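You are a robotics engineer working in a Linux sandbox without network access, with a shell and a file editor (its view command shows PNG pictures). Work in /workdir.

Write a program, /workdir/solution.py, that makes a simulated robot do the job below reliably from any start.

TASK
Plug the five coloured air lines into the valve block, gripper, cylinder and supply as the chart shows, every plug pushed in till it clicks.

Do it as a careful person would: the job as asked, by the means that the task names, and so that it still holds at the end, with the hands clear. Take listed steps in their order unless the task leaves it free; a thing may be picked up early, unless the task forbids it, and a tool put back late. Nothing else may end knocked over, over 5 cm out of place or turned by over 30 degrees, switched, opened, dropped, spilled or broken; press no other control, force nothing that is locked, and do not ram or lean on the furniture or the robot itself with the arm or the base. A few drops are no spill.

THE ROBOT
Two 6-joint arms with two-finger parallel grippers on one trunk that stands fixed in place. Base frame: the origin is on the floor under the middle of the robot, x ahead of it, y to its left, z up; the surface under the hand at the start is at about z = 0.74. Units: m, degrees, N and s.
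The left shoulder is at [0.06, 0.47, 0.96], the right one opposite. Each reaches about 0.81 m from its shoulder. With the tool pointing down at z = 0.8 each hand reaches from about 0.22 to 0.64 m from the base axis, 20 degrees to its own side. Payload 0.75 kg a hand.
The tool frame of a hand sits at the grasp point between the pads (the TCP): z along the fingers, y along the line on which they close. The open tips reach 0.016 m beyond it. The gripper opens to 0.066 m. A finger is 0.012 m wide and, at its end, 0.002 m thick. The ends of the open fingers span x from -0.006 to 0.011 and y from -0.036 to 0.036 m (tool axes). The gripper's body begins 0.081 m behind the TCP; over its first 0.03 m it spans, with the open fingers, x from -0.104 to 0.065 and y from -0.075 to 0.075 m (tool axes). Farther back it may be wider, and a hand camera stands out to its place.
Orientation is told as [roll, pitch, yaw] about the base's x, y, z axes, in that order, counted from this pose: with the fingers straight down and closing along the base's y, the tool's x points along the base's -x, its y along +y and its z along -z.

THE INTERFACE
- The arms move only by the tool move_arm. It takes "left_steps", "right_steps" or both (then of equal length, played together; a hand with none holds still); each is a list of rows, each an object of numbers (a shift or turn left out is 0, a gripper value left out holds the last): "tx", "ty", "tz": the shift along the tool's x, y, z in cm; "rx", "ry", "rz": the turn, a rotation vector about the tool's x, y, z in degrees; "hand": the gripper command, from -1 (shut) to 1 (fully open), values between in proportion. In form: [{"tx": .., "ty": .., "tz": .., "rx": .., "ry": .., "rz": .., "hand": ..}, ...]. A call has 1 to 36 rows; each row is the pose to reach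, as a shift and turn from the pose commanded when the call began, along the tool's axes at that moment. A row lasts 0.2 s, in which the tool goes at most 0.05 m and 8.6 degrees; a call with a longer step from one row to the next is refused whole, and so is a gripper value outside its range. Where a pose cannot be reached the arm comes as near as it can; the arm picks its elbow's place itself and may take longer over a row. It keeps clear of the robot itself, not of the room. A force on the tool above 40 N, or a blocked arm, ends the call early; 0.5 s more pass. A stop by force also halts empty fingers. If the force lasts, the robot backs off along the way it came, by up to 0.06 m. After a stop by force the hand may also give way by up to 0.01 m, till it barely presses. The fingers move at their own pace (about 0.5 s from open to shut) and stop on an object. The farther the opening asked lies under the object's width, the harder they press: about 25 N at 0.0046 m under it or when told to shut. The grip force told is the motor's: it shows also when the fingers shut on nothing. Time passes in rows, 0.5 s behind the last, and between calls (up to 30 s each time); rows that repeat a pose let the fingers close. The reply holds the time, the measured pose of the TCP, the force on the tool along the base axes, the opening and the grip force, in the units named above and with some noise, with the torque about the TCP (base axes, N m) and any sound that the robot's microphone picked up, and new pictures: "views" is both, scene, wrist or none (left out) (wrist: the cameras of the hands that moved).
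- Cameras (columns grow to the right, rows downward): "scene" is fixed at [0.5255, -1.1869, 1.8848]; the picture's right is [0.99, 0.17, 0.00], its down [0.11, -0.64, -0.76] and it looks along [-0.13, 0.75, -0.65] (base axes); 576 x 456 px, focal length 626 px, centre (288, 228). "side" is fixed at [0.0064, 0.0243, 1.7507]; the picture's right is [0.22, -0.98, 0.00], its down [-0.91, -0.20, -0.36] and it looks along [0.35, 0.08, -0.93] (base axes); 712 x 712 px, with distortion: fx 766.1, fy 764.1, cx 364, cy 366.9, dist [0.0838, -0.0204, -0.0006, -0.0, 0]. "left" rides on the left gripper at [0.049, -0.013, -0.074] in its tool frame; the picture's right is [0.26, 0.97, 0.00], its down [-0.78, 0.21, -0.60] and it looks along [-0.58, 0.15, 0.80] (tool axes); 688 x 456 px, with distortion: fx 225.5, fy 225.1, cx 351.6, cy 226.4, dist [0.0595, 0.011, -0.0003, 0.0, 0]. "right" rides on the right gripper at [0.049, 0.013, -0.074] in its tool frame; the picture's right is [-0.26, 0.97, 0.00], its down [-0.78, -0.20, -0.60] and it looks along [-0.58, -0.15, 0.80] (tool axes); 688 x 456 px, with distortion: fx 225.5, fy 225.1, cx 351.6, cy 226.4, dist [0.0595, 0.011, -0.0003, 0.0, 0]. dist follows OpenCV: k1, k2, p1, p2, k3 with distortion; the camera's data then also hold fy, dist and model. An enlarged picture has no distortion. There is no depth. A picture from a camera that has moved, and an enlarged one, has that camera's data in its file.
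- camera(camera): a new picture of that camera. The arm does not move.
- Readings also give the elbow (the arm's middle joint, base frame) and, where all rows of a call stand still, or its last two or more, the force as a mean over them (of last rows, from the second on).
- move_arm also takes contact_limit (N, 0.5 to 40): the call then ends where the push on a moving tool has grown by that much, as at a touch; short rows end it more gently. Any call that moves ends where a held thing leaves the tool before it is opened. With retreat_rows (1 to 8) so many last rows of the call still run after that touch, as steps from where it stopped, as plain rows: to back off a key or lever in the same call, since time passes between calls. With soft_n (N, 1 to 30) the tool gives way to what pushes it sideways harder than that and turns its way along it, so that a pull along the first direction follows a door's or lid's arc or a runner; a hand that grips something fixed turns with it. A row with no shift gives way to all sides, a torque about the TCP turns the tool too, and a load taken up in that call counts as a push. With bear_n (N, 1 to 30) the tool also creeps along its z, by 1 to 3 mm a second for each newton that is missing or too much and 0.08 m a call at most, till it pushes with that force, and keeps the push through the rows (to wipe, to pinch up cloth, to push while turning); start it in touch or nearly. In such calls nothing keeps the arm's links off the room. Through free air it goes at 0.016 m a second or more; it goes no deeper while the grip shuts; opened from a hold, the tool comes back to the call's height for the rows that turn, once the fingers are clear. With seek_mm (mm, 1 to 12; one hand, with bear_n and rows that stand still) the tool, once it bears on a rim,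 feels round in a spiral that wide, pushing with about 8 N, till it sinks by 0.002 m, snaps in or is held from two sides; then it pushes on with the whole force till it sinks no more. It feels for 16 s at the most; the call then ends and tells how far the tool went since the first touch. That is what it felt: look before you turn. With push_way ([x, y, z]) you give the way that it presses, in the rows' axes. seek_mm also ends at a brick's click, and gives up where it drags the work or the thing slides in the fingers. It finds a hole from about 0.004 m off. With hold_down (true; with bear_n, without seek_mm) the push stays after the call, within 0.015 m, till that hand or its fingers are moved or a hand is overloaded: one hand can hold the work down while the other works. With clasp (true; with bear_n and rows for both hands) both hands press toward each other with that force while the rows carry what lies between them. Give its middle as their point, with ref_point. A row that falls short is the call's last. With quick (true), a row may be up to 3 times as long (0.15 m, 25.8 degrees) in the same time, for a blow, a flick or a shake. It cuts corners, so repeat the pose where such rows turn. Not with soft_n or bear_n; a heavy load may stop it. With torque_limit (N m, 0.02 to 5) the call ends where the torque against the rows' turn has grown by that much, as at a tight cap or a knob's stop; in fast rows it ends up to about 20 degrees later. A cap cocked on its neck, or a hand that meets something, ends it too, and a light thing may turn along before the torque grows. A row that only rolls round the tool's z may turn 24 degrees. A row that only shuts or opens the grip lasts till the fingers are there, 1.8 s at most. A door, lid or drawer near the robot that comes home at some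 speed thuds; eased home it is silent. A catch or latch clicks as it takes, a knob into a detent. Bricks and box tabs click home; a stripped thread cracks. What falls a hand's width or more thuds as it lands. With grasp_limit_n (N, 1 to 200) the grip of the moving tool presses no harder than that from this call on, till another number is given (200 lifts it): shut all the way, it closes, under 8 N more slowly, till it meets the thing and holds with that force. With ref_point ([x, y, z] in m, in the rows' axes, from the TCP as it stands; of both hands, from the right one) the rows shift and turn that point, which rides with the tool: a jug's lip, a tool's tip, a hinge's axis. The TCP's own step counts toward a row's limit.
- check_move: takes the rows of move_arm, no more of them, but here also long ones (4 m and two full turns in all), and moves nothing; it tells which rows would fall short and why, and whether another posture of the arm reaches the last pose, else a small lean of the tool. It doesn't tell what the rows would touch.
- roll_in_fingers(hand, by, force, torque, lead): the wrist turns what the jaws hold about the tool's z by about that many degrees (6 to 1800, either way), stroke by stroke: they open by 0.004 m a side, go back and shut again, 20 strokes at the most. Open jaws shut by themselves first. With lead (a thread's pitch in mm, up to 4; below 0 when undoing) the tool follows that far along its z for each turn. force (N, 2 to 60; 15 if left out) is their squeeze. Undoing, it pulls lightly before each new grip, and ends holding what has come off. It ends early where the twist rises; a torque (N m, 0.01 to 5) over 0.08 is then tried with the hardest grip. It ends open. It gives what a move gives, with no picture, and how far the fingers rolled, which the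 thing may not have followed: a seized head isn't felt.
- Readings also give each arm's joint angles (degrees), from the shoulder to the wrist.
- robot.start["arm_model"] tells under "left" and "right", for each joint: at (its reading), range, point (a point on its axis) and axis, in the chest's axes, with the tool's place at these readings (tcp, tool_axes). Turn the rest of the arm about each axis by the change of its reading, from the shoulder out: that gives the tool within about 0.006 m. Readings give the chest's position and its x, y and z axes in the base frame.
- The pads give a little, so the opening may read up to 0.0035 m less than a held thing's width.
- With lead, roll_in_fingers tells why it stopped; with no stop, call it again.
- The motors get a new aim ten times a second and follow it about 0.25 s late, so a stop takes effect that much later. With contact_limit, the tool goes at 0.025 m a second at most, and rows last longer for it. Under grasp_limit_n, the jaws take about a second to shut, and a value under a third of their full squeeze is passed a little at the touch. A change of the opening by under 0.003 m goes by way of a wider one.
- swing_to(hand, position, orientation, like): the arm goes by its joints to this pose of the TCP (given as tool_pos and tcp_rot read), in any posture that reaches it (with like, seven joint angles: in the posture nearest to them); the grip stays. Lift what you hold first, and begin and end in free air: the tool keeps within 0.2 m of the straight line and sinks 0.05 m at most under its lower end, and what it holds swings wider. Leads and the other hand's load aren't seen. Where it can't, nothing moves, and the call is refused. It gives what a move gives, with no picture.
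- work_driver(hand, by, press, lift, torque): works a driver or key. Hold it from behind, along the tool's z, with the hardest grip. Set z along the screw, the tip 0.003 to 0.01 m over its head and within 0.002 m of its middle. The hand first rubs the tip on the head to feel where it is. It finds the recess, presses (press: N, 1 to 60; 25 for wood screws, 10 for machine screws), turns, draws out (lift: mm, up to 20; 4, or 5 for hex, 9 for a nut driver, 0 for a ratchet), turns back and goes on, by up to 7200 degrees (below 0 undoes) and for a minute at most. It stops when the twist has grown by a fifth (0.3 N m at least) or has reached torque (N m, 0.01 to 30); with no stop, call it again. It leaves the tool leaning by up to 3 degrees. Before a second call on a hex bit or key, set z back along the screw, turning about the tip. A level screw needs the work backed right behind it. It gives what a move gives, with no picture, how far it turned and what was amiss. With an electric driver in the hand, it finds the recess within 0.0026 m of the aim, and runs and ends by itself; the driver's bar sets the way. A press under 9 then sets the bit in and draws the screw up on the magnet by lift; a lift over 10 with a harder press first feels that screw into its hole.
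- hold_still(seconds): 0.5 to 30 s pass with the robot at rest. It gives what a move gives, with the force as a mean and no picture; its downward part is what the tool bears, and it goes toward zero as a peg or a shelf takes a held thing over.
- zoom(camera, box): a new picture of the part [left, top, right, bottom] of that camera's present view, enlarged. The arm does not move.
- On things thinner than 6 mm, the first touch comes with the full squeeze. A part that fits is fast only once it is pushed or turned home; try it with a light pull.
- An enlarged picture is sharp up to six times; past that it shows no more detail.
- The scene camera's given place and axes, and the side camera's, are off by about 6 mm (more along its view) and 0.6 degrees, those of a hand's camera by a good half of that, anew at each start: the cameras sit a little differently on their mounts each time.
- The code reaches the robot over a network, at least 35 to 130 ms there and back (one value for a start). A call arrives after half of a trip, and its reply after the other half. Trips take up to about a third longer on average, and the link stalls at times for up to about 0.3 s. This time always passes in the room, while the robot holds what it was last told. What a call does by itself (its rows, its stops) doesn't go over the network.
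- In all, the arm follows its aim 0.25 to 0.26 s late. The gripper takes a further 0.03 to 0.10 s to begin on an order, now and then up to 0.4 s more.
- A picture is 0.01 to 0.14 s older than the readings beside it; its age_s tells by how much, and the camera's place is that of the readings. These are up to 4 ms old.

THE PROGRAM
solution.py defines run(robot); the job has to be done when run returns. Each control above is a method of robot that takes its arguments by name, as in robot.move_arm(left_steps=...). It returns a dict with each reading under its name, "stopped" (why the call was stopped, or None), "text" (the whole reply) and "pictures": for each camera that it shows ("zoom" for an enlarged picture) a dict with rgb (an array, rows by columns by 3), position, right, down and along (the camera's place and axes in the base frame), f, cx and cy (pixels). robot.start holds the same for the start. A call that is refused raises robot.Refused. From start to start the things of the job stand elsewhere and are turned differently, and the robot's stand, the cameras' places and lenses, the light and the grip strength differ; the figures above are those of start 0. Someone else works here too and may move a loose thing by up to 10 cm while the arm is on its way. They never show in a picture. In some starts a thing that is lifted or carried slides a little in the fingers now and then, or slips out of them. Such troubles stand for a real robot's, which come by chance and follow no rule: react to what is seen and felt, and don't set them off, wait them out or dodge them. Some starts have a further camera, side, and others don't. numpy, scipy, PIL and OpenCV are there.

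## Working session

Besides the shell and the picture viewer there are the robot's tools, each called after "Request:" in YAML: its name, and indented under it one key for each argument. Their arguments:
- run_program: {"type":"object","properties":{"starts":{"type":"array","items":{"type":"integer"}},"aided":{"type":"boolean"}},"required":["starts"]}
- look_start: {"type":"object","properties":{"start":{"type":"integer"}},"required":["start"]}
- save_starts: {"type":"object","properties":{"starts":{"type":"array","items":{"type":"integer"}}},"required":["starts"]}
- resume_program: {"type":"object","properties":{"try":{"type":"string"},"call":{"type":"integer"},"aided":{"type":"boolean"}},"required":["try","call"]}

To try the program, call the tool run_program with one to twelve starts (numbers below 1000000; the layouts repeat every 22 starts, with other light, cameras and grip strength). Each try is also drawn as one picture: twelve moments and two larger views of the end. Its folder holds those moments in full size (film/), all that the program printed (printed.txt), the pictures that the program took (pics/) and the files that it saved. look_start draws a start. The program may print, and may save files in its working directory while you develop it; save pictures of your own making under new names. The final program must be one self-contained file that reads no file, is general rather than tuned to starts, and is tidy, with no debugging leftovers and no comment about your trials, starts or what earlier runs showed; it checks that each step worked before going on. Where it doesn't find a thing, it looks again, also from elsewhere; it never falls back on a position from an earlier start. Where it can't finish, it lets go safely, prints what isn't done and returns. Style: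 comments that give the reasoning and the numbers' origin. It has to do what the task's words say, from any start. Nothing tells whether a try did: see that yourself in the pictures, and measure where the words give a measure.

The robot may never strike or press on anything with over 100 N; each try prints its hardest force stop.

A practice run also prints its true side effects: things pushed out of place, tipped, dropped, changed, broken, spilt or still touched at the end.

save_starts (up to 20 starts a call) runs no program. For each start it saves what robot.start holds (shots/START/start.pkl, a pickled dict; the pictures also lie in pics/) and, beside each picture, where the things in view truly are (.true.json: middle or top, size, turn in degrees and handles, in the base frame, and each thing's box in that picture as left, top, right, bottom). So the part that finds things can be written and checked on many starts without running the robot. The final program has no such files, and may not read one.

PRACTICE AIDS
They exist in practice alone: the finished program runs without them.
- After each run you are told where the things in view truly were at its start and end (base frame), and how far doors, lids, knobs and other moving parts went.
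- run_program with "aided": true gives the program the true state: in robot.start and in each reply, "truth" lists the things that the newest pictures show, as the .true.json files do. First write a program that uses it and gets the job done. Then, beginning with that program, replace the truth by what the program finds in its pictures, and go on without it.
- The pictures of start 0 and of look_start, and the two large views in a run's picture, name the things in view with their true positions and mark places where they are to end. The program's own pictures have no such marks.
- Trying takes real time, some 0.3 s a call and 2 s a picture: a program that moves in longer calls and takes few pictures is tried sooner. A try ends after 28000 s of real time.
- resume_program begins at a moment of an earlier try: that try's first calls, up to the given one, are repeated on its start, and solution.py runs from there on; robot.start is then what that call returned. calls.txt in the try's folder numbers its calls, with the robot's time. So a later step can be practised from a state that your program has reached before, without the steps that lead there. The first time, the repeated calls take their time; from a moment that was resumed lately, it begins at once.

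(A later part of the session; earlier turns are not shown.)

```bash
cd /workdir; cat src/20_view.py src/25_hand.py
```

```text
class View:
    """An enlarged picture (a plain pinhole), white-balanced, with the camera's place and axes."""

    def __init__(self, picture, place=None, axes=None):
        rgb = picture["rgb"].astype(np.float32)
        top, low = rgb.max(2), rgb.min(2)
        grey = (top > 70) & (top < 250) & (low > 0.72 * top)    # table, steel and paper
        if grey.sum() > 500:
            cast = np.median(rgb[grey] / rgb[grey].mean(1, keepdims=True), 0)
            rgb = np.where(top[..., None] < 250, rgb / cast, np.minimum(rgb / np.minimum(cast, 1), 255))
        self.rgb = rgb.astype(np.float32)
        self.f, self.centre = picture["f"], np.array([picture["cx"], picture["cy"]])
        self.place, self.axes = (place, axes) if place is not None else camera_pose(picture)

    def project(self, points):
        local = (points - self.place) @ self.axes
        return self.centre + self.f * local[..., :2] / np.maximum(local[..., 2:], 1e-3)

    def rays(self, pixels):
        flat = (np.asarray(pixels, float) - self.centre) / self.f
        return unit(np.concatenate([flat, np.ones_like(flat[..., :1])], -1) @ self.axes.T)

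    def on_level(self, pixels, z):
        rays = self.rays(pixels)
        return self.place + rays * (z - self.place[2]) / np.minimum(rays[..., 2:], -1e-3)

    def holds(self, pixels, margin=0):
        size = np.array(self.rgb.shape[1::-1]) - 1
        return ((pixels >= margin) & (pixels <= size - margin)).all(-1)


def camera_pose(picture):
    u, _, vt = np.linalg.svd(np.column_stack([picture[k] for k in ("right", "down", "along")]))
    return np.array(picture["position"], float), u @ vt


def sample(image, pixels):
    """The picture's values at pixels of any shape; 0 outside it."""
    flat = np.asarray(pixels, np.float32).reshape(-1, 2)
    count = len(flat)
    flat = np.pad(flat, ((0, -count % 1024), (0, 0))).reshape(-1, 1024, 2)
    values = cv2.remap(image, flat, None, cv2.INTER_LINEAR).reshape(-1, *image.shape[2:])
    return values[:count].reshape(*np.shape(pixels)[:-1], *image.shape[2:])


def ramp(x, zero, one):
    return np.clip((x - zero) / (one - zero), 0, 1)


def hue_near(rgb, hue, width):
    """1 where the hue is within width of the given one, fading out over half as much again."""
    off = np.abs((cv2.cvtColor(rgb, cv2.COLOR_RGB2HSV)[..., 0] - hue + 180) % 360 - 180)
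    return ramp(off, 1.5 * width, width)


def saturation(rgb):
    top = rgb.max(-1)
    return (top - rgb.min(-1)) / (top + 20)    # the 20 keeps the grain of dark parts colourless


def brass(rgb):
    return (hue_near(rgb, 42, 12) * ramp(saturation(rgb), 0.1, 0.7)).astype(np.float32)


def fit_outline(sights, parts, start, doubt, reaches):
    """Fit convex solids to their outlines in pictures.

    sights: (view, image that is 1 on the solids, image that is 0 where they may be hidden);
    parts(x): each solid's corners; start and doubt: x as expected, and how far off it may be;
    reaches: how far from the outline an edge is sought, round by round (m).
    Gives x and the share of the visible outline that lies on an edge."""
    x, share = np.array(start, float), 0.0
    for reach in reaches:
        solids = parts(x)
        nudged = [parts(x + 0.01 * step) for step in np.diag(doubt)]
        slopes, misses, weights, shown = [], [], [], []
        for view, image, seen in sights:
            for k, corners in enumerate(solids):
                pixels = view.project(corners)
                moves = np.stack([view.project(other[k]) - pixels for other in nudged], -1) / 0.01
                pixel = ((corners.mean(0) - view.place) @ view.axes[:, 2]) / view.f    # its size, m
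                a = cv2.convexHull(pixels.astype(np.float32), returnPoints=False)[:, 0]
                b = np.roll(a, -1)
                ends = np.concatenate([[0], np.cumsum(np.linalg.norm(pixels[b] - pixels[a], axis=1))])
                walk = np.linspace(0, ends[-1], int(np.clip(ends[-1] * pixel / 0.0008, 8, 400)), endpoint=False)
                side = np.searchsorted(ends, walk, "right") - 1
                a, b, t = a[side], b[side], ((walk - ends[side]) / np.diff(ends)[side])[:, None]
                points = (1 - t) * pixels[a] + t * pixels[b]
                outward = unit(pixels[b] - pixels[a]) @ [[0, -1], [1, 0]]
                span = np.arange(-int(reach / pixel) - 4, int(reach / pixel) + 5)
                probes = points[:, None] + outward[:, None] * span[:, None]
                clear = view.holds(probes, 1) * (1 if seen is None else sample(seen, probes))
                clear = ndimage.minimum_filter1d(clear, 5) > 0.5
                fall = -5 * ndimage.gaussian_filter1d(sample(image, probes), 1.5, order=1) * clear
                peak = np.clip((fall * np.exp(-0.7 * (span * pixel / reach) ** 2)).argmax(1), 1, len(span) - 2)
                before, top, after = (fall[np.arange(len(peak)), peak + i] for i in (-1, 0, 1))
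                between = np.clip(0.5 * (after - before) / np.maximum(2 * top - before - after, 1e-6), -1, 1)
                slopes.append(np.einsum("ni,nij->nj", outward, (1 - t[..., None]) * moves[a] + t[..., None] * moves[b]) * pixel)
                misses.append((span[peak] + between) * pixel)
                weights.append(ramp(top, 0.15, 0.5))
                shown.append(clear[:, len(span) // 2] * (k == 0))
        slopes, misses, weights, shown = map(np.concatenate, (slopes, misses, weights, shown))
        # Stray edges lose their say as the fit moves off them. Points along an edge err together,
        # so each counts only to 1 mm, though an edge is sharp to a fifth of that.
        step = np.zeros(len(x))
        for scale in (1.0, 0.6, 0.4, 0.25, 0.25):
            left = misses - slopes @ step
            trust = weights / (1 + (left / max(scale * reach, 0.0002)) ** 2) ** 2 / 0.001 ** 2
            step = np.linalg.solve((slopes.T * trust) @ slopes + np.eye(len(x)),
                                   (slopes.T * trust) @ misses - (x - start) / doubt)
        x += step * doubt
        share = (shown * weights * ramp(np.abs(misses - slopes @ step), 0.001, 0.0004)).sum() / max(shown.sum(), 20)
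    return x, share

OPEN = 0.066
STIFFNESS = np.array([120, 600, 560, 50, 120, 25])    # N m per radian: the motors' torque over their lag
TIP = np.array([0.004, 0.0, 0.0148])    # the middle of the fingers' ends, in the tool frame


def finger(width, side):
    """Corners of one finger's last 55 mm in the tool frame, as fitted to its outline."""
    corners = np.array([[9.0, -0.3, 14.8], [-0.9, -0.3, 14.8], [9.0, 1.2, 14.8], [-0.9, 1.2, 14.8],
                        [17.0, 5.5, -40.2], [-21.4, 5.5, -40.2], [18.7, 29.0, -40.2], [-21.4, 29.0, -40.2]]) / 1000
    return (corners + [0, width / 2, 0]) * [1, side, 1]


def uncovered(view, solids, margin=0.0008):
    """An image that is 0 where these convex solids, or the margin round them, hide the scene."""
    mask = np.ones(view.rgb.shape[:2], np.float32)
    for corners in solids:
        hull = cv2.convexHull(np.round(view.project(corners)).astype(np.int32))
        cv2.fillConvexPoly(mask, hull, 0)
        cv2.polylines(mask, [hull], True, 0, 1 + int(2 * margin * view.f / 0.09))    # 0.09 m from the lens
    return mask


class Failed(Exception):
    """A step did not work; the text says how that showed."""


class Arm:
    """One arm with its camera. Poses are true ones: the readings' errors are taken out."""

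    def __init__(self, robot, side):
        self.robot, self.side = robot, side
        self.own = 1 if side == "left" else -1      # toward its own side of the table, along y
        self.chain = Chain(robot.start["arm_model"][side], np.array(robot.start["chest position"]))
        self.rest = np.array([0.25, 0.45 * self.own, 1.05]), attitude(0)    # out of the other's way and sight
        p, R = self.read(robot.start)
        place, axes = camera_pose(robot.start["pictures"][side])
        self.mount = R.T @ (place - p), R.T @ axes  # the camera in the tool frame, as told
        self.true_mount = self.mount                # and as the fingers show it
        self.errors = np.zeros(len(ERROR_SIZES))
        self.aim = self.joints.copy()               # the joints of the commanded pose

    def read(self, reply):
        p = np.array(reply[self.side + "_tool_pos"])
        R = Rotation.from_euler("xyz", reply[self.side + "_tcp_rot"], degrees=True).as_matrix() @ DOWN
        self.joints = self.chain.inverse(p, R)      # finer than the joint angles told
        self.width = reply[self.side + "_width"]
        self.force = np.array(reply[self.side + "_ft_force"])
        return p, R

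    def bent(self, joints, errors):
        """How far the links truly are from these joint readings: an offset, and sag under gravity."""
        a = joints * self.chain.sign
        fore = self.chain.fore * math.sin(a[1] + a[2])
        upper = self.chain.upper * math.sin(a[1] + self.chain.bend)
        down = -(ry(a[1] + a[2]) @ rz(a[3]))[2]
        hand = np.cross(ry(a[4])[:, 2], down)
        load = np.array([0, upper + fore, fore, hand[2], hand[1], 0])
        return (errors[:6] + errors[6:12] * load) * self.chain.sign

    def pose(self, joints=None, errors=None):
        joints = self.joints if joints is None else joints
        errors = self.errors if errors is None else errors
        p, R = self.chain.forward(joints + self.bent(joints, errors))
        return p + R @ errors[15:], R

    def joints_for(self, p, R):
        joints = self.chain.inverse(p - R @ self.errors[15:], R)
        return joints - self.bent(joints, self.errors)

    def reaches(self, p, R):
        """With a margin to the joints' ends, and to a straight arm or wrist, where they race."""
        joints, margin = self.joints_for(p, R), math.radians(5)
        return (self.chain.stretch(p, R) < 0.985 and joints[4] > 2 * margin
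                and (joints > self.chain.range[:, 0] + margin).all() and (joints < self.chain.range[:, 1] - margin).all())

    def camera(self, joints=None, errors=None):
        errors = self.errors if errors is None else errors
        p, R = self.pose(joints, errors)
        twist = R @ turn(errors[12:15])    # about the fingertips, which stay where they were seen
        return p + R @ TIP + twist @ (self.true_mount[0] - TIP), twist @ self.true_mount[1]

    def look(self, box):
        """An enlarged picture; box is as for the left hand's camera, and mirrored for the right."""
        if self.own < 0:
            middle = self.robot.start["pictures"][self.side]["cx"]
            box = [2 * middle - box[2], box[1], 2 * middle - box[0], box[3]]
        picture = self.robot.zoom(camera=self.side, box=[int(b) for b in box])["pictures"]["zoom"]
        place, axes = camera_pose(picture)
        R = axes @ self.mount[1].T
        self.joints = self.chain.inverse(place - R @ self.mount[0], R)    # the arm creeps a little after a move
        view = View(picture, *self.camera())
        view.joints, view.tool = self.joints, self.pose()
        p, R = view.tool
        view.seen = uncovered(view, [finger(self.width, side) @ R.T + p for side in (1, -1)])
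        return view

    def lag(self, joints):
        """How far the command leads each joint when that turns down and when it turns up.

        Friction holds a joint till its command is this far ahead (degrees, from the readings);
        the shoulder also hangs under its command, the more the farther it reaches."""
        p, R = self.chain.forward(joints)
        reach = np.linalg.norm((p - self.chain.hand * R[:, 2] - self.chain.shoulder)[:2])
        return np.radians([-0.15, -2.4 * reach, -0.5, -0.22, -0.3, -0.17]), np.radians([0.15, 0.45, 0.5, 0.22, 0.3, 0.17])

    def follow(self, path, width=None, may_stop=False):
        """Run through these joint readings, a row each, leading every joint by its friction."""
        path = np.array(path)
        travel = np.abs(np.diff(np.vstack([self.joints, path]), axis=0)).sum(0)
        far = travel > math.radians(1.5)
        lead, last, aims = self.aim - self.joints, self.joints, []
        for joints in path:
            down, up = self.lag(joints)
            way = np.where(np.abs(joints - last) > math.radians(0.08), np.sign(joints - last), 0)
            # On a short way a joint that has needed more lead than that keeps it.
            lead = np.where(way > 0, np.where(far, up, np.maximum(lead, up)),
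                            np.where(way < 0, np.where(far, down, np.minimum(lead, down)), lead))
            last = np.where(way != 0, joints, last)
            aims.append(joints + lead)
        reply = self.command(aims, width)
        if reply["stopped"] and not may_stop:
            raise Failed("the arm was stopped: " + reply["stopped"])
        # The commanded pose is never told, so long moves pull its estimate toward the known lag.
        if not reply["stopped"]:
            self.aim += 0.4 * far * (self.joints + lead - self.aim)
        return reply

    def command(self, aims, width=None):
        """Send the commanded joints as rows, split where a row would be over 50 mm or 8.6 degrees."""
        def split(a, b):
            (p0, R0), (p1, R1) = self.chain.forward(a), self.chain.forward(b)
            if np.linalg.norm(p1 - p0) < 0.048 and np.linalg.norm(turn_vector(R0.T @ R1)) < math.radians(8.3):
                return [b]
            return split(a, (a + b) / 2) + split((a + b) / 2, b)

        poses = [pose for a, b in zip([self.aim, *aims], aims) for pose in split(a, b)]
        heard = []
        for first in range(0, len(poses), 36):
            p0, R0 = self.chain.forward(self.aim)
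            rows = []
            for self.aim in poses[first:first + 36]:
                p, R = self.chain.forward(self.aim)
                step = [*(100 * (p - p0) @ R0), *np.degrees(turn_vector(R0.T @ R))]
                rows.append(dict(zip(("tx", "ty", "tz", "rx", "ry", "rz"), map(float, step))))
                if width is not None:
                    rows[-1]["hand"] = float(np.clip(2 * width / OPEN - 1, -1, 1))
            reply = self.robot.move_arm(**{self.side + "_steps": rows})
            self.read(reply)
            heard.append(reply.get("heard", ""))
            if "now the measured one" in reply["text"]:
                self.aim = self.joints.copy()
            if reply["stopped"]:
                break
        return {"stopped": reply["stopped"], "heard": " ".join(heard)}

    def grip(self, width):
        return self.command([self.aim], width)

    def relax(self):
        """Stay here, and press on nothing."""
        self.command([self.joints + np.mean(self.lag(self.joints), 0)])

    def give(self, joints, force):
        """How far the joints yield when the fingertips push with this force."""
        tip = lambda joints: (lambda p, R: p + R @ TIP)(*self.chain.forward(joints))
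        levers = np.array([tip(joints + step) - tip(joints) for step in 1e-4 * np.eye(6)]) / 1e-4
        return levers @ force / STIFFNESS

    def swing(self, p, R, **options):
        """By the joints, which keeps within reach all the way; both ends must be high and clear."""
        goal = self.joints_for(p, R)
        return self.follow(self.joints + eased(self.rows_to(p, R, 0.04))[:, None] * (goal - self.joints), **options)

    def rows_to(self, p, R, step):
        p0, R0 = self.pose()
        return int(max(np.linalg.norm(p - p0) / step, np.linalg.norm(turn_vector(R0.T @ R)) / math.radians(7))) + 1

    def slide(self, p, R, step=0.02, **options):
        """In a straight line."""
        p0, R0 = self.pose()
        twist = turn_vector(R0.T @ R)
        return self.follow([self.joints_for(p0 + t * (p - p0), R0 @ turn(t * twist))
                            for t in eased(self.rows_to(p, R, step))], **options)

    def settle(self, p, R, within, **options):
        """Slide to a pose till the arm is within (x, y, z) of it; each move scatters by 1 mm."""
        for _ in range(4):
            self.slide(p, R, **options)
            if (np.abs(self.pose()[0] - p) < within).all():
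                break

    def back_off(self, distance, **options):
        """Draw the fingers out the way that they point."""
        p, R = self.pose()
        self.slide(p - distance * R[:, 2], R, step=0.015, **options)


def eased(count):
    """Shares of the way for so many rows, the last split in two so that the arm arrives gently."""
    return np.append(np.arange(1, count), [count - 0.3, count]) / count


# What the readings may be off by: six joint offsets, six sags per unit of load and the camera's
# three turns on its mount (radians), and the fingers' place on the wrist (m).
ERROR_SIZES = np.append(np.radians([0.6, 0.5, 0.5, 2.5, 2.5, 2.5, 1e-3, 1.2, 1.2, 0.4, 0.4, 1e-3, 0.4, 0.4, 0.1]), [0.001] * 3)
```

```bash
cd /workdir; cat src/30_ports.py src/35_calibrate.py src/40_plugs.py src/45_room.py
```

```text
BORE = 0.0038       # radius of the dark middle of a port
# A port's brass from the mouth back, fitted to its outline: radius, corners round it, depth.
PORT_RINGS = (0.0072, 24, 0.0), (0.008, 24, 0.0008), (0.0088, 6, 0.004), (0.0088, 6, 0.0095)


def circle(radius, count):
    angle = 2 * math.pi * np.arange(count) / count
    return radius * np.column_stack([np.sin(angle), np.cos(angle)])


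def port_near(view, image, guess, reach, seen=None):
    """The port nearest to a point: the pixel of its bore and how well it fits (0 to 1).

    The picture is laid onto the plane of the mouth and compared with the port's outline from
    that side. Parts that the fingers or the plug hide (seen is 0) don't count."""
    step, size = 0.00025, 84
    ray = guess - view.place
    drift = -ray[1:] / ray[0]    # how a point behind the mouth shifts in the mouth's plane
    corners = np.vstack([circle(r, n) + drift * depth for r, n, depth in PORT_RINGS])
    middle = np.round((corners.min(0) + corners.max(0)) / 2 / step) * step
    shape = np.zeros((2 * size + 1, 2 * size + 1), np.uint8)
    dots = lambda points: np.round(((points - middle) / step + size) * 16).astype(np.int32)
    cv2.fillConvexPoly(shape, cv2.convexHull(dots(corners)), 255, cv2.LINE_AA, 4)
    cv2.fillConvexPoly(shape, dots(circle(BORE, 24)), 0, cv2.LINE_AA, 4)
    blur = 0.9 * np.linalg.norm(ray) / view.f / step
    shape = cv2.GaussianBlur(shape.astype(np.float32) / 255, (0, 0), blur, sigmaY=blur / unit(ray)[0])
    window = cv2.dilate((shape > 0.3).astype(np.uint8), np.ones((5, 5)), iterations=7).astype(np.float32)

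    half = size + int(reach / step)
    dy, dz = np.meshgrid(*[np.arange(-half, half + 1) * step] * 2)
    pixels = view.project(guess + np.stack([0 * dy, dy + middle[0], dz + middle[1]], -1))
    weight = view.holds(pixels).astype(np.float32) * (1 if seen is None else sample(seen, pixels))
    patch = sample(image, pixels)
    total = lambda a, b: cv2.matchTemplate(a * weight, b * window, cv2.TM_CCORR)
    n = total(1, 1) + 1
    a, b = total(patch, 1) / n, total(1, shape) / n
    spread = (total(patch ** 2, 1) / n - a * a + 0.003) * (total(1, shape ** 2) / n - b * b + 0.003)
    score = (total(patch, shape) / n - a * b) / np.sqrt(spread)
    score *= ramp(total(1, shape) / shape.sum(), 0.1, 0.4 if seen is not None else 1.0)
    row, column = np.unravel_index(score.argmax(), score.shape)
    shift = (np.array([0, column, row]) - [0, half - size, half - size]) * step
    return view.project(guess + shift), float(score.max())


def find_bores(view):
    """The pixels of the bores of all ports that are in plain view."""
    image = brass(view.rgb)
    count, _, stats, middles = cv2.connectedComponentsWithStats((image > 0.5).astype(np.uint8))
    found = []
    for blob in range(1, count):
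        guess = view.on_level(middles[blob], PORT_Z)
        ray = guess - view.place
        slant = (unit(ray) @ view.axes[:, 2]) ** 3
        area = stats[blob, cv2.CC_STAT_AREA] * slant * (np.linalg.norm(ray) / view.f) ** 2
        # A whole port shows some 280 square mm; seen from over 68 degrees off, its bore is lost.
        if 110e-6 < area < 350e-6 and unit(ray)[0] > 0.37:
            pixel, fit = port_near(view, image, guess - [0.005, 0, 0], 0.004)
            if fit > 0.86:
                found.append(pixel)
    return np.array(found).reshape(-1, 2)


def name_bores(points):
    """Tell the ports apart by their spacing: {index of the port: index of the point}.

    A camera that is tilted 6 degrees from its reading stretches the row by up to 15 % and
    unevenly, so each pair of points is tried as each pair of ports, with several such warps."""
    best, best_score = {}, 0
    order = np.argsort(-points[:, 1])
    for i, j in itertools.combinations(order, 2):
        span = points[j] - points[i]
        length = np.linalg.norm(span)
        if abs(span[0]) > 0.3 * length:
            continue
        for a, b in itertools.combinations(range(len(ALONG)), 2):
            if not 0.85 < length / (ALONG[b] - ALONG[a]) < 1.15:
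                continue
            for warp in (-0.3, -0.15, 0, 0.15, 0.3):
                along = (ALONG - ALONG[a]) / (1 + warp * (ALONG - ALONG[a]))
                places = points[i] + np.outer(along / along[b], span)
                apart = np.linalg.norm(places[:, None] - points, axis=2)
                score = ramp(apart.min(1), 0.007, 0.0).sum()
                if score > best_score:
                    best_score = score
                    best = {k: int(apart[k].argmin()) for k in range(len(ALONG)) if apart[k].min() < 0.005}
    return best

class Row:
    """Where the row of ports stands: its first mouth, and the way (yaw) that plugs go in."""

    def __init__(self, x, y, yaw):
        self.state = np.array([x, y, yaw])
        self.yaw, self.axes = yaw, rz(yaw)
        self.origin = np.array([x, y, TABLE])
        self.mouths = self.world(np.column_stack([0 * ALONG, -ALONG, 0 * ALONG + PORT_Z - TABLE]))

    def world(self, points):
        return self.origin + points @ self.axes.T

    def local(self, points):
        return (points - self.origin) @ self.axes

    def mouth(self, port):
        return self.mouths[list(PORTS).index(port)]


def find_fingers(arm, views):
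    """Place the camera on the hand by the open fingers: they alone are dark in every picture."""
    light = np.max([v.rgb.max(2) / np.percentile(v.rgb.max(2), 80) for v in views], 0)
    view = copy.copy(views[0])
    view.place, view.axes = arm.mount
    fingers = lambda x: [(finger(OPEN, side) - TIP - x[:3]) @ turn(x[3:]) + TIP for side in (-arm.own, arm.own)]
    x, share = fit_outline([(view, ramp(light, 0.9, 0.3).astype(np.float32), None)], fingers, np.zeros(6),
                           np.array([0.004] * 3 + [0.01] * 3), (0.012, 0.008, 0.004, 0.002, 0.001, 0.001))
    if share > 0.6:
        arm.true_mount = TIP + x[:3] + turn(x[3:]) @ (arm.mount[0] - TIP), turn(x[3:]) @ arm.mount[1]
    return share


def adjust(row, sightings):
    """The row and the arms' errors that best explain {arm: [(view, ports, pixels), ...]}."""
    arms, size = list(sightings), len(ERROR_SIZES)
    scale = np.concatenate([[1, 1, 0.05]] + [ERROR_SIZES] * len(arms))

    def misses(x):
        mouths, out = Row(*x[:3]).mouths, []
        for arm, errors in zip(arms, x[3:].reshape(-1, size)):
            for view, ports, pixels in sightings[arm]:
                place, axes = arm.camera(view.joints, errors)
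                local = (mouths[ports] - place) @ axes
                off = local[:, :2] - local[:, 2:] * (pixels - view.centre) / view.f
                out.append((off * unit(local)[:, 2:]).ravel() / 0.0004)    # a sighting is good to 0.4 mm
        return np.concatenate(out + [x[2:] / scale[2:]])

    start = np.concatenate([row.state] + [arm.errors for arm in arms])
    fit = least_squares(misses, start, x_scale=scale, loss="soft_l1", f_scale=2.0)
    for arm, errors in zip(arms, fit.x[3:].reshape(-1, size)):
        arm.errors = errors
    return Row(*fit.x[:3]), 0.0004 * np.sqrt(np.mean(fit.fun[:2 - len(start)] ** 2))

HUES = {"red": (0, 10), "yellow": (52, 6), "green": (130, 25), "blue": (215, 15)}    # middle, half width
NOSE = 0.0225       # from a plug's middle to the end of its nipple


def coloured(view, colour):
    """An image that is 1 where the picture has this line's colour."""
    if colour == "black":
        light = view.rgb.max(2) / np.percentile(view.rgb.max(2), 90)
        return (ramp(light, 0.62, 0.3) * ramp(saturation(view.rgb), 0.3, 0.15)).astype(np.float32)
    return (hue_near(view.rgb, *HUES[colour]) * ramp(saturation(view.rgb), 0.1, 0.45 if colour == "green" else 0.6)).astype(np.float32)


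def turned(profile, sides):
    """Corners of a solid round the x axis, from (x, distance of its flats from the axis) pairs."""
    angle = 2 * math.pi * (np.arange(sides) + 0.5) / sides
    ring = np.column_stack([0 * angle, np.sin(angle), np.cos(angle)]) / math.cos(math.pi / sides)
    return np.vstack([ring * radius + [x, 0, 0] for x, radius in profile])


def plug_axes(state):
    """A plug's state is its middle, then yaw, pitch (nose down) and roll."""
    return rz(state[3]) @ ry(state[4]) @ rx(state[5])


# The coloured parts of a plug, about its middle: the eight-sided body and the sleeve of the hose.
BODY = turned([(-0.0139, 0.0062), (-0.0132, 0.0069), (0.0078, 0.0069), (0.0085, 0.0062)], 8)
SLEEVE = turned([(-0.0225, 0.0025), (-0.0139, 0.0038)], 12)
STEEL = turned([(0.0085, 0.0055), (0.0135, 0.0055)], 12), turned([(0.0135, 0.0028), (0.021, 0.0026), (NOSE, 0.001)], 12)


def plug_parts(state, parts=(BODY, SLEEVE)):
    return [state[:3] + part @ plug_axes(state).T for part in parts]


def plug_likeness(view, image, states):
    """How much the picture looks like a lying plug at each (x, y, yaw): about 1 for a plain one.

    Its body and sleeve must have the colour, some curve behind them too, and what is beside and
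    before the body must not. Hidden spots tell nothing either way."""
    def spots(points):
        points = np.array(points, float) / 1000
        flat = (points[..., 0] + 1j * points[..., 1]).ravel() * np.exp(1j * states[:, 2:]) + states[:, :1] + 1j * states[:, 1:2]
        pixels = view.project(np.stack([flat.real, flat.imag, 0 * flat.real + LYING_Z + points[..., 2].ravel()], -1))
        seen = sample(view.seen, pixels)
        return (sample(image, pixels) * seen + 0.35 * (1 - seen)).reshape(len(states), *points.shape[:-1])

    body = spots([(x, y, 0) for x in (-12, -7, -2, 2, 6) for y in (-5, 0, 5)]).mean(1)
    sleeve = spots([(x, 0, 0) for x in (-18, -21, -24)]).mean(1)
    hose = spots([[(-24 - d, bend * d * d, -0.12 * d) for d in range(4, 37, 4)]
                  for bend in np.linspace(-0.02, 0.02, 15)]).mean(2).max(1)
    beside = spots([(x, y, 0) for x in (-22, -12, -3, 6) for y in (-10.5, 10.5)]).mean(1)
    before = spots([(x, y, 0) for x in (15, 19) for y in (-3, 0, 3)]).mean(1)
    return (body + 0.3 * sleeve + 0.3 * hose - 0.7 * beside - 0.5 * before) / 1.6


def plug_near(view, image, middle, reach, yaws):
    """The lying plug that is most plainly within reach of a point: its state and likeness."""
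    shifts = np.linspace(-reach, reach, 1 + 2 * round(reach / 0.002))
    states = np.array(list(itertools.product(middle[0] + shifts, middle[1] + shifts, yaws)))
    likeness = plug_likeness(view, image, states)
    x, y, yaw = states[likeness.argmax()]
    states = np.array(list(itertools.product(x + np.linspace(-0.002, 0.002, 5), y + np.linspace(-0.002, 0.002, 5),
                                             yaw + np.radians([-10, -5, 0, 5, 10]))))
    likeness = plug_likeness(view, image, states)
    x, y, yaw = states[likeness > likeness.max() - 0.015].mean(0)
    return np.array([x, y, LYING_Z, yaw, 0, 0]), likeness.max()

# The units as boxes, in mm: from and to, behind the mouths, along the row and over the table.
UNITS = np.array([
    [3, 70, -29, 29, 0, 6], [9, 56, -21, 21, 0, 71], [8, 60, -21, 21, 71, 130],     # supply and gauge
    [3, 70, 47, 154, 0, 6], [9, 56, 56, 146, 0, 71], [20, 44, 72, 129, 71, 112],    # gripper and jaws
    [3, 70, 173, 410, 0, 6], [9, 56, 183, 401, 0, 71],                              # valve block
    [14, 52, 197, 260, 71, 98], [14, 52, 323, 386, 71, 98],                         # its coils and buttons
    [3, 70, 441, 592, 0, 6], [8, 58, 446, 587, 0, 75], [24, 42, 587, 620, 30, 50],  # cylinder and rod
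] + [[0, 9, 1000 * along - 9, 1000 * along + 9, 31, 49] for along in ALONG]) / 1000
# Where the hand has no business: the chart behind the units, and the next bench.
BEYOND = np.array([[105, 400, -300, 900, 0, 300], [-400, 400, 800, 1200, 0, 300]]) / 1000


def lattice(x, y, z, gap=0.013):
    """Points on the faces of a box, given in mm."""
    axes = [np.linspace(a / 1000, b / 1000, 2 + int((b - a) / 1000 / gap)) for a, b in (x, y, z)]
    points = np.stack(np.meshgrid(*axes), -1).reshape(-1, 3)
    return points[((points == points.min(0)) | (points == points.max(0))).any(1)]


@functools.lru_cache(None)
def hand_points(width, own):
    """Points on the fingers and on the rest of the gripper, in the tool frame."""
    fingers = []
    for side in (1, -1):
        corners = finger(width, side)
        for share in np.linspace(0, 1, 9):
            level = (1 - share) * corners[:4] + share * corners[4:]
            fingers += [level, (level[::2] + level[1::2]) / 2]
    half = 500 * width
    rest = [lattice((-28, 28), (half + 8, half + 29), (-74, -48)),      # knuckles
            lattice((-28, 28), (-half - 29, -half - 8), (-74, -48)),
            lattice((-19, 19), (-75, 75), (-95, -74)),                  # rail
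            lattice((-42, 25), (-30, 30), (-110, -85), 0.02),           # motor
            lattice((-118, -62), (-25, 25), (-112, -88), 0.02),         # housing in front
            lattice((38, 64), (-13 * own - 12, -13 * own + 12), (-85, -73), 0.02)]    # camera
    return np.vstack(fingers), np.vstack(rest)


class Room:
    """What a hand must not touch: the units, the plugs that are in, and the other arm."""

    def __init__(self):
        self.row = None
        self.seated = set()     # ports whose plugs have clicked
        self.working = None     # the arm that is over the table; the other one rests

    def boxes(self):
        plugs = [[-0.04, 0, PORTS[port] - 0.008, PORTS[port] + 0.008, 0.032, 0.048] for port in self.seated]
        return np.vstack([UNITS, np.reshape(plugs, (-1, 6))])

    def solids(self):
        return [self.row.world(np.array([[x, -along, z] for x in b[:2] for along in b[2:4] for z in b[4:]]))
                for b in self.boxes()]

    def clearance(self, arm, p, R, width):
        """The hand's least distance from all that; only the fingers may come near the table."""
        fingers, rest = hand_points(round(width, 3), arm.own)
        points = self.row.local(np.vstack([fingers, rest]) @ R.T + p) * [1, -1, 1]
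        boxes = np.vstack([self.boxes(), BEYOND])
        low, high = boxes[:, ::2], boxes[:, 1::2]
        near = np.maximum(low - points.max(0), points.min(0) - high).max(1) < 0.03
        outside = np.maximum(np.maximum(low[near] - points[:, None], points[:, None] - high[near]), 0)
        return min(math.sqrt((outside ** 2).sum(2).min(initial=0.03 ** 2)), points[len(fingers):, 2].min() - 0.015)

    def make_way(self, arm):
        if self.working not in (None, arm):
            self.travel(self.working, *self.working.rest)
        self.working = arm

    def travel(self, arm, p, R, width=None):
        """Through free air: the TCP goes straight, so a held line is never stretched on the way,
        and the hand turns as its joints would by themselves, which keeps them in their ranges.
        Where that comes too near to anything, the way bows up and back."""
        self.make_way(arm)
        start, goal = arm.pose()[0], arm.joints_for(p, R)
        count = max(arm.rows_to(p, R, 0.04), int(np.abs(goal - arm.joints).max() / math.radians(9)))
        widest = max(arm.width, width or 0)
        enough = min(0.015, *(self.clearance(arm, *arm.pose(joints), widest) - 0.001 for joints in (arm.joints, goal)))
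        ways = []
        for back, up in ((0, 0), (0, 0.03), (0.03, 0.03), (0.03, 0.07), (0.07, 0.07), (0.07, 0.12), (0.12, 0.12)):
            path = []
            for t in eased(count):
                even = arm.joints + t * (goal - arm.joints)
                joints = arm.joints_for(start + t * (p - start) + math.sin(math.pi * t) * np.array([-back, 0, up]), arm.pose(even)[1])
                path.append(np.clip(even + wrap(joints - even), *arm.chain.range.T))
            ways.append((min(self.clearance(arm, *arm.pose(joints), widest) for joints in path), path))
            if ways[-1][0] > enough:
                break
        arm.follow(max(ways, key=lambda way: way[0])[1], width)
```

```bash
cd /workdir; cat src/50_scene.py src/55_survey.py
```

```text
CELL = 0.002
HOSE = 0.43         # from sleeve to sleeve
HOSE_Z = TABLE + 0.0025
SLEEVE_END = 0.036  # how far a seated plug stands out of its port


class End:
    """One end of a line: in a port, lying (state), or out of sight (neither)."""

    def __init__(self, colour, tail, state=None, port=None):
        self.colour, self.tail, self.state, self.port = colour, tail[:2], state, port
        self.hose = self.other = None    # its hose from the tail on, a point every 5 mm, and the other end


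class Scene:
    """The plugs and hoses on the table, from pictures taken high above it."""

    def __init__(self, views, room):
        self.views, self.room = views, room
        self.corner = room.row.origin[:2] + [-0.42, -0.84]
        self.places = self.corner + CELL * np.stack(np.mgrid[:240, :570], -1)
        for view in views:
            clear = np.pad(view.seen * uncovered(view, room.solids(), 0.0003), 1).astype(np.uint8)
            view.inside = ramp(cv2.distanceTransform(clear, cv2.DIST_L2, 3)[1:-1, 1:-1], 0, 40) ** 0.5
        self.images = {colour: [coloured(view, colour) for view in views] for colour in LINES}
        self.grids, self.maps, self.sources = {}, {}, {}
        for colour, images in self.images.items():
            self.grids[colour] = self.surface(room.seated.intersection(LINES[colour]))
            self.maps[colour], self.sources[colour] = self.lay(images, self.grids[colour])
        colourless, self.source = self.lay([1 - saturation(view.rgb) for view in views], self.surface([]))
        self.busy = np.maximum(np.max(list(self.maps.values()), 0), 0.5 * (self.source < 0))
        bare = (self.busy < 0.4) & (colourless > 0.8)
        # The table is the outline of the largest bare patch; the dark beyond it is no black line.
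        patches = ndimage.label(ndimage.binary_dilation(ndimage.binary_erosion(bare, iterations=2), iterations=5))[0]
        largest = bare & (patches == np.bincount(patches.ravel(), (bare & (patches > 0)).ravel()).argmax())
        table = cv2.fillConvexPoly(np.zeros(bare.shape, np.uint8), cv2.convexHull(cv2.findNonZero(largest.astype(np.uint8))), 1)
        self.inland = ndimage.distance_transform_edt(table) * CELL
        self.maps["black"] *= self.inland > 0.003
        self.ends = {colour: self.find_line(colour) for colour in LINES}

    def surface(self, ports):
        """Where a hose is to be expected: on the table, but from a port it takes 130 mm to sink to it."""
        raised = np.zeros(self.places.shape[:2])
        for port in ports:
            apart = np.linalg.norm(self.places - self.room.row.mouth(port)[:2], axis=2)
            raised = np.maximum(raised, ramp(apart - SLEEVE_END, 0.13, 0))
        return np.dstack([self.places, HOSE_Z + (PORT_Z - HOSE_Z) * raised ** 2 * (3 - 2 * raised)])

    def lay(self, images, grid):
        """A map, and which picture each cell is from (-1: none): the steepest, away from any border."""
        pixels = [view.project(grid) for view in self.views]
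        merits = [sample(view.inside, at) * unit(view.place - grid)[..., 2] for view, at in zip(self.views, pixels)]
        source = np.where(np.max(merits, 0) > 0.05, np.argmax(merits, 0), -1)
        return sum(sample(image, at) * (source == k) for k, (image, at) in enumerate(zip(images, pixels))), source

    def cell(self, points):
        cells = np.round((np.asarray(points)[..., :2] - self.corner) / CELL).astype(int)
        return tuple(np.moveaxis(np.clip(cells, 0, np.array(self.source.shape) - 1), -1, 0))

    def shows_in(self, colour, port):
        """Whether the colour is where the back of a seated plug would be."""
        row = self.room.row
        spots = row.mouth(port) + np.array([[-back, side, 0] for back in (0.022, 0.027, 0.032) for side in (-0.002, 0, 0.002)]) @ row.axes.T
        return max((sample(image, view.project(spots)) * sample(view.seen, view.project(spots))).mean()
                   for view, image in zip(self.views, self.images[colour])) > 0.5

    def find_plugs(self, colour):
        """Lying plugs of a colour, the plainest first. They are where the colour is thickest."""
        thick = ndimage.gaussian_filter(self.maps[colour], 0.005 / CELL)
        thick[ndimage.uniform_filter(self.maps[colour], 25) > 0.4] = 0    # too large for a plug
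        peaks = np.argwhere((thick == ndimage.maximum_filter(thick, 9)) & (thick > 0.42) & (self.sources[colour] >= 0))
        found = []
        for cell in sorted(map(tuple, peaks), key=lambda cell: -thick[cell])[:12]:
            view, image = self.views[self.sources[colour][cell]], self.images[colour][self.sources[colour][cell]]
            middle = view.on_level(view.project(self.grids[colour][cell]), LYING_Z)
            found.append(plug_near(view, image * (view.inside > 0), middle, 0.008, np.radians(np.arange(0, 360, 15))))
        plugs = []
        for state, likeness in sorted(found, key=lambda plug: -plug[1]):
            if likeness > 0.55 and all(np.linalg.norm(state[:2] - other[:2]) > 0.012 for other in plugs):
                plugs.append(state)
        return plugs

    def find_line(self, colour):
        """The two ends of a line, or none if neither shows."""
        # The hose is the cheapest way along the colour: about 1 a cell (blurred, its middle
        # reads 0.6), 8 where something else may cover it, and 33 over bare table.
        strength = ndimage.gaussian_filter(self.maps[colour], 0.8) / 0.6 * (ndimage.uniform_filter(self.maps[colour], 13) < 0.6)
        cost = (1 / (0.03 + np.maximum(strength ** 2, 0.1 * self.busy))).ravel()
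        index = np.arange(cost.size).reshape(strength.shape)
        steps = [(index[:-1], index[1:], 1), (index[:, :-1], index[:, 1:], 1),
                 (index[:-1, :-1], index[1:, 1:], 1.414), (index[:-1, 1:], index[1:, :-1], 1.414)]
        a, b = (np.concatenate([step[k].ravel() for step in steps]) for k in (0, 1))
        length = np.concatenate([np.full(step[0].size, step[2]) for step in steps])
        graph = sparse.csr_matrix((length * (cost[a] + cost[b]) / 2, (a, b)), (cost.size,) * 2)
        ways_from = lambda end, **options: dijkstra(graph, directed=False, indices=index[self.cell(end.tail)], **options)
        points, plain = self.grids[colour].reshape(-1, 3), strength.ravel() > 0.55

        row = self.room.row
        seated = [End(colour, row.mouth(port) - (SLEEVE_END + 0.004) * row.axes[:, 0], port=port)
                  for port in LINES[colour] if port in self.room.seated]
        ends = [end for end in seated if self.shows_in(colour, end.port)]
        for state in self.find_plugs(colour) if len(ends) < 2 else []:
            end = End(colour, state[:3] - 0.024 * plug_axes(state)[:, 0], state)
            # Other small parts on the table have the same colours, but no hose.
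            if (np.linalg.norm(points[plain & (ways_from(end, limit=300) < 300), :2] - end.tail, axis=1) > 0.07).any():
                ends.append(end)
        # A plug that has clicked but doesn't show is taken to be hidden, unless it lies elsewhere.
        ends = (ends + [end for end in seated if end not in ends])[:2]
        if not ends:
            return ends
        total, before = ways_from(ends[0], return_predecessors=True)
        if len(ends) == 1:
            ends.append(End(colour, points[np.where(plain & (total < 2 * HOSE / CELL), total, 0).argmax()]))
        way = [index[self.cell(ends[1].tail)]]
        while before[way[-1]] >= 0:
            way.append(before[way[-1]])
        points = ndimage.gaussian_filter1d(points[way[::-1]], 1.5, axis=0, mode="nearest")
        walked = np.append(0, np.cumsum(np.linalg.norm(np.diff(points, axis=0), axis=1)))
        hose = np.column_stack([np.interp(np.arange(0, walked[-1] + 0.002, 0.005), walked, axis) for axis in points.T])
        ends[0].hose, ends[0].other, ends[1].hose, ends[1].other = hose, ends[1], hose[::-1], ends[0]
        return ends

    def clutter(self, colours, without=None):
        """Balls (x, y, z, radius) along these lines, less one end and the start of its hose."""
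        balls = [np.zeros((0, 4))]
        for ends in filter(None, map(self.ends.get, colours)):
            hose = without.hose[8:] if without in ends else ends[0].hose
            balls.append(np.column_stack([hose, np.full(len(hose), 0.0025)]))
            for end in ends:
                if end is not without and end.state is not None:
                    balls.append([[*(end.state[:3] + x * plug_axes(end.state)[:, 0]), radius]
                                  for x, radius in ((-0.019, 0.004), (-0.009, 0.007), (-0.003, 0.007), (0.004, 0.007), (0.018, 0.004))])
        return np.vstack(balls)

# Parts of a hand camera's picture (as for the left hand).
WIDE_BOX = [121, 0, 581, 215]       # all that the open fingers leave free
TABLE_BOX = [161, 0, 541, 215]
HOVER_BOX = [261, 80, 441, 210]     # round what lies 45 mm beyond the fingertips
GRIP_BOX = [258, 140, 450, 266]     # a held plug, and the port between the fingers


def find_row(arm):
    """Look for the ports from well above: the picture, and the row as it shows there."""
    for x, y, tilt in ((0.32, 0.14, 36), (0.27, 0.14, 40), (0.33, 0.24, 32), (0.33, 0.06, 32), (0.36, 0.16, 42), (0.25, 0.28, 40)):
        arm.swing(np.array([x, y * arm.own, 1.04]), attitude(-arm.own * math.radians(15), math.radians(tilt)), width=OPEN)
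        view = arm.look(WIDE_BOX)
        points = view.on_level(find_bores(view), PORT_Z)
        names = name_bores(points)
        if len(names) >= 7:    # with fewer, another part of the row may fit as well
            points = points[list(names.values())]
            return view, names, Row(points[:, 0].mean(), (points[:, 1] + ALONG[list(names)]).mean(), 0)
    raise Failed("the row of ports was not found")


def calibration_poses(arm, row, view):
    """Poses near the table that show three ports or more, each as unlike those before as can be."""
    view, random, poses = copy.copy(view), np.random.default_rng(0), []
    for back, y, z, yaw, tilt, lean in random.uniform([0.07, -0.05, 0.87, -95, 0, -30], [0.24, 0.42, 0.98, 95, 40, 30], (1500, 6)):
        p, R = np.array([row.origin[0] - back, y * arm.own, z]), attitude(*np.radians([yaw, tilt, lean]))
        if arm.reaches(p, R) and arm.chain.stretch(p, R) < 0.96:
            view.place, view.axes = arm.camera(arm.joints_for(p, R))
            pixels, rays = view.project(row.mouths), row.mouths - view.place
            plain = view.holds(pixels, 40) & (sample(view.seen, pixels + [0, 25]) > 0.9)
            if (plain & (unit(rays)[:, 0] > 0.45) & (np.linalg.norm(rays, axis=1) < 0.36)).sum() >= 3:
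                poses.append((p, R))
    joints = np.array([arm.joints_for(*pose) for pose in poses]) * [1, 2, 2, 1, 1, 1]
    apart = np.linalg.norm(joints - joints.mean(0), axis=1)
    for _ in poses:
        k = apart.argmax()
        apart = np.minimum(apart, np.linalg.norm(joints - joints[k], axis=1))
        yield poses[k]


def calibrate(arms, room):
    """Find the row of ports, and from it how far each hand truly is from its readings.

    The readings are some degrees off, which is centimetres at arm's length. The ports are a known
    pattern at a known height, so pictures of them from many postures tell those errors."""
    sightings = {}
    for arm in arms:
        arm.swing(*arm.rest, width=OPEN)
    for arm in arms:
        room.make_way(arm)
        first, names, row = find_row(arm)
        sightings[arm] = [(first, list(names), find_bores(first)[list(names.values())])]
        room.row, miss = adjust(room.row or row, sightings)
        views, poses = [first], calibration_poses(arm, room.row, first)
        for count in (7, 4, 4):
            for pose in sorted(itertools.islice(poses, count), key=lambda pose: -arm.joints_for(*pose)[5]):
                room.travel(arm, *pose)
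                view = arm.look(WIDE_BOX)
                views.append(view)
                bores = find_bores(view)
                apart = np.linalg.norm(room.row.mouths[:, None] - view.on_level(bores, PORT_Z), axis=2)
                ports = np.flatnonzero(apart.min(1, initial=1) < 0.018)    # under half their least spacing
                if len(ports):
                    sightings[arm].append((view, ports, bores[apart[ports].argmin(1)]))
                    room.row, miss = adjust(room.row, sightings)
            fingers = find_fingers(arm, views)
            room.row, miss = adjust(room.row, sightings)
            if len(sightings[arm]) >= 7 and miss < 0.0007 and fingers > 0.6:
                break


def survey(arms, room, shift=0.0):
    """Each hand looks down on its half of the table: up to the units, then at the near edge."""
    views = []
    for arm in sorted(arms, key=lambda arm: arm is not room.working):
        for back, tilt in ((0.14, 12), (0.17, -10)):
            p = room.row.world(np.array([-back, shift - ALONG[-1] / 2 + 0.2 * arm.own, 0.35]))
            R = attitude(-arm.own * math.radians(15), math.radians(tilt))    # the camera is turned so on the hand
            while arm.chain.stretch(p, R) > 0.97:
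                p += 0.01 * unit(arm.chain.shoulder - p)
            room.travel(arm, p, R, OPEN)
            views.append(arm.look(TABLE_BOX))
    return views
```

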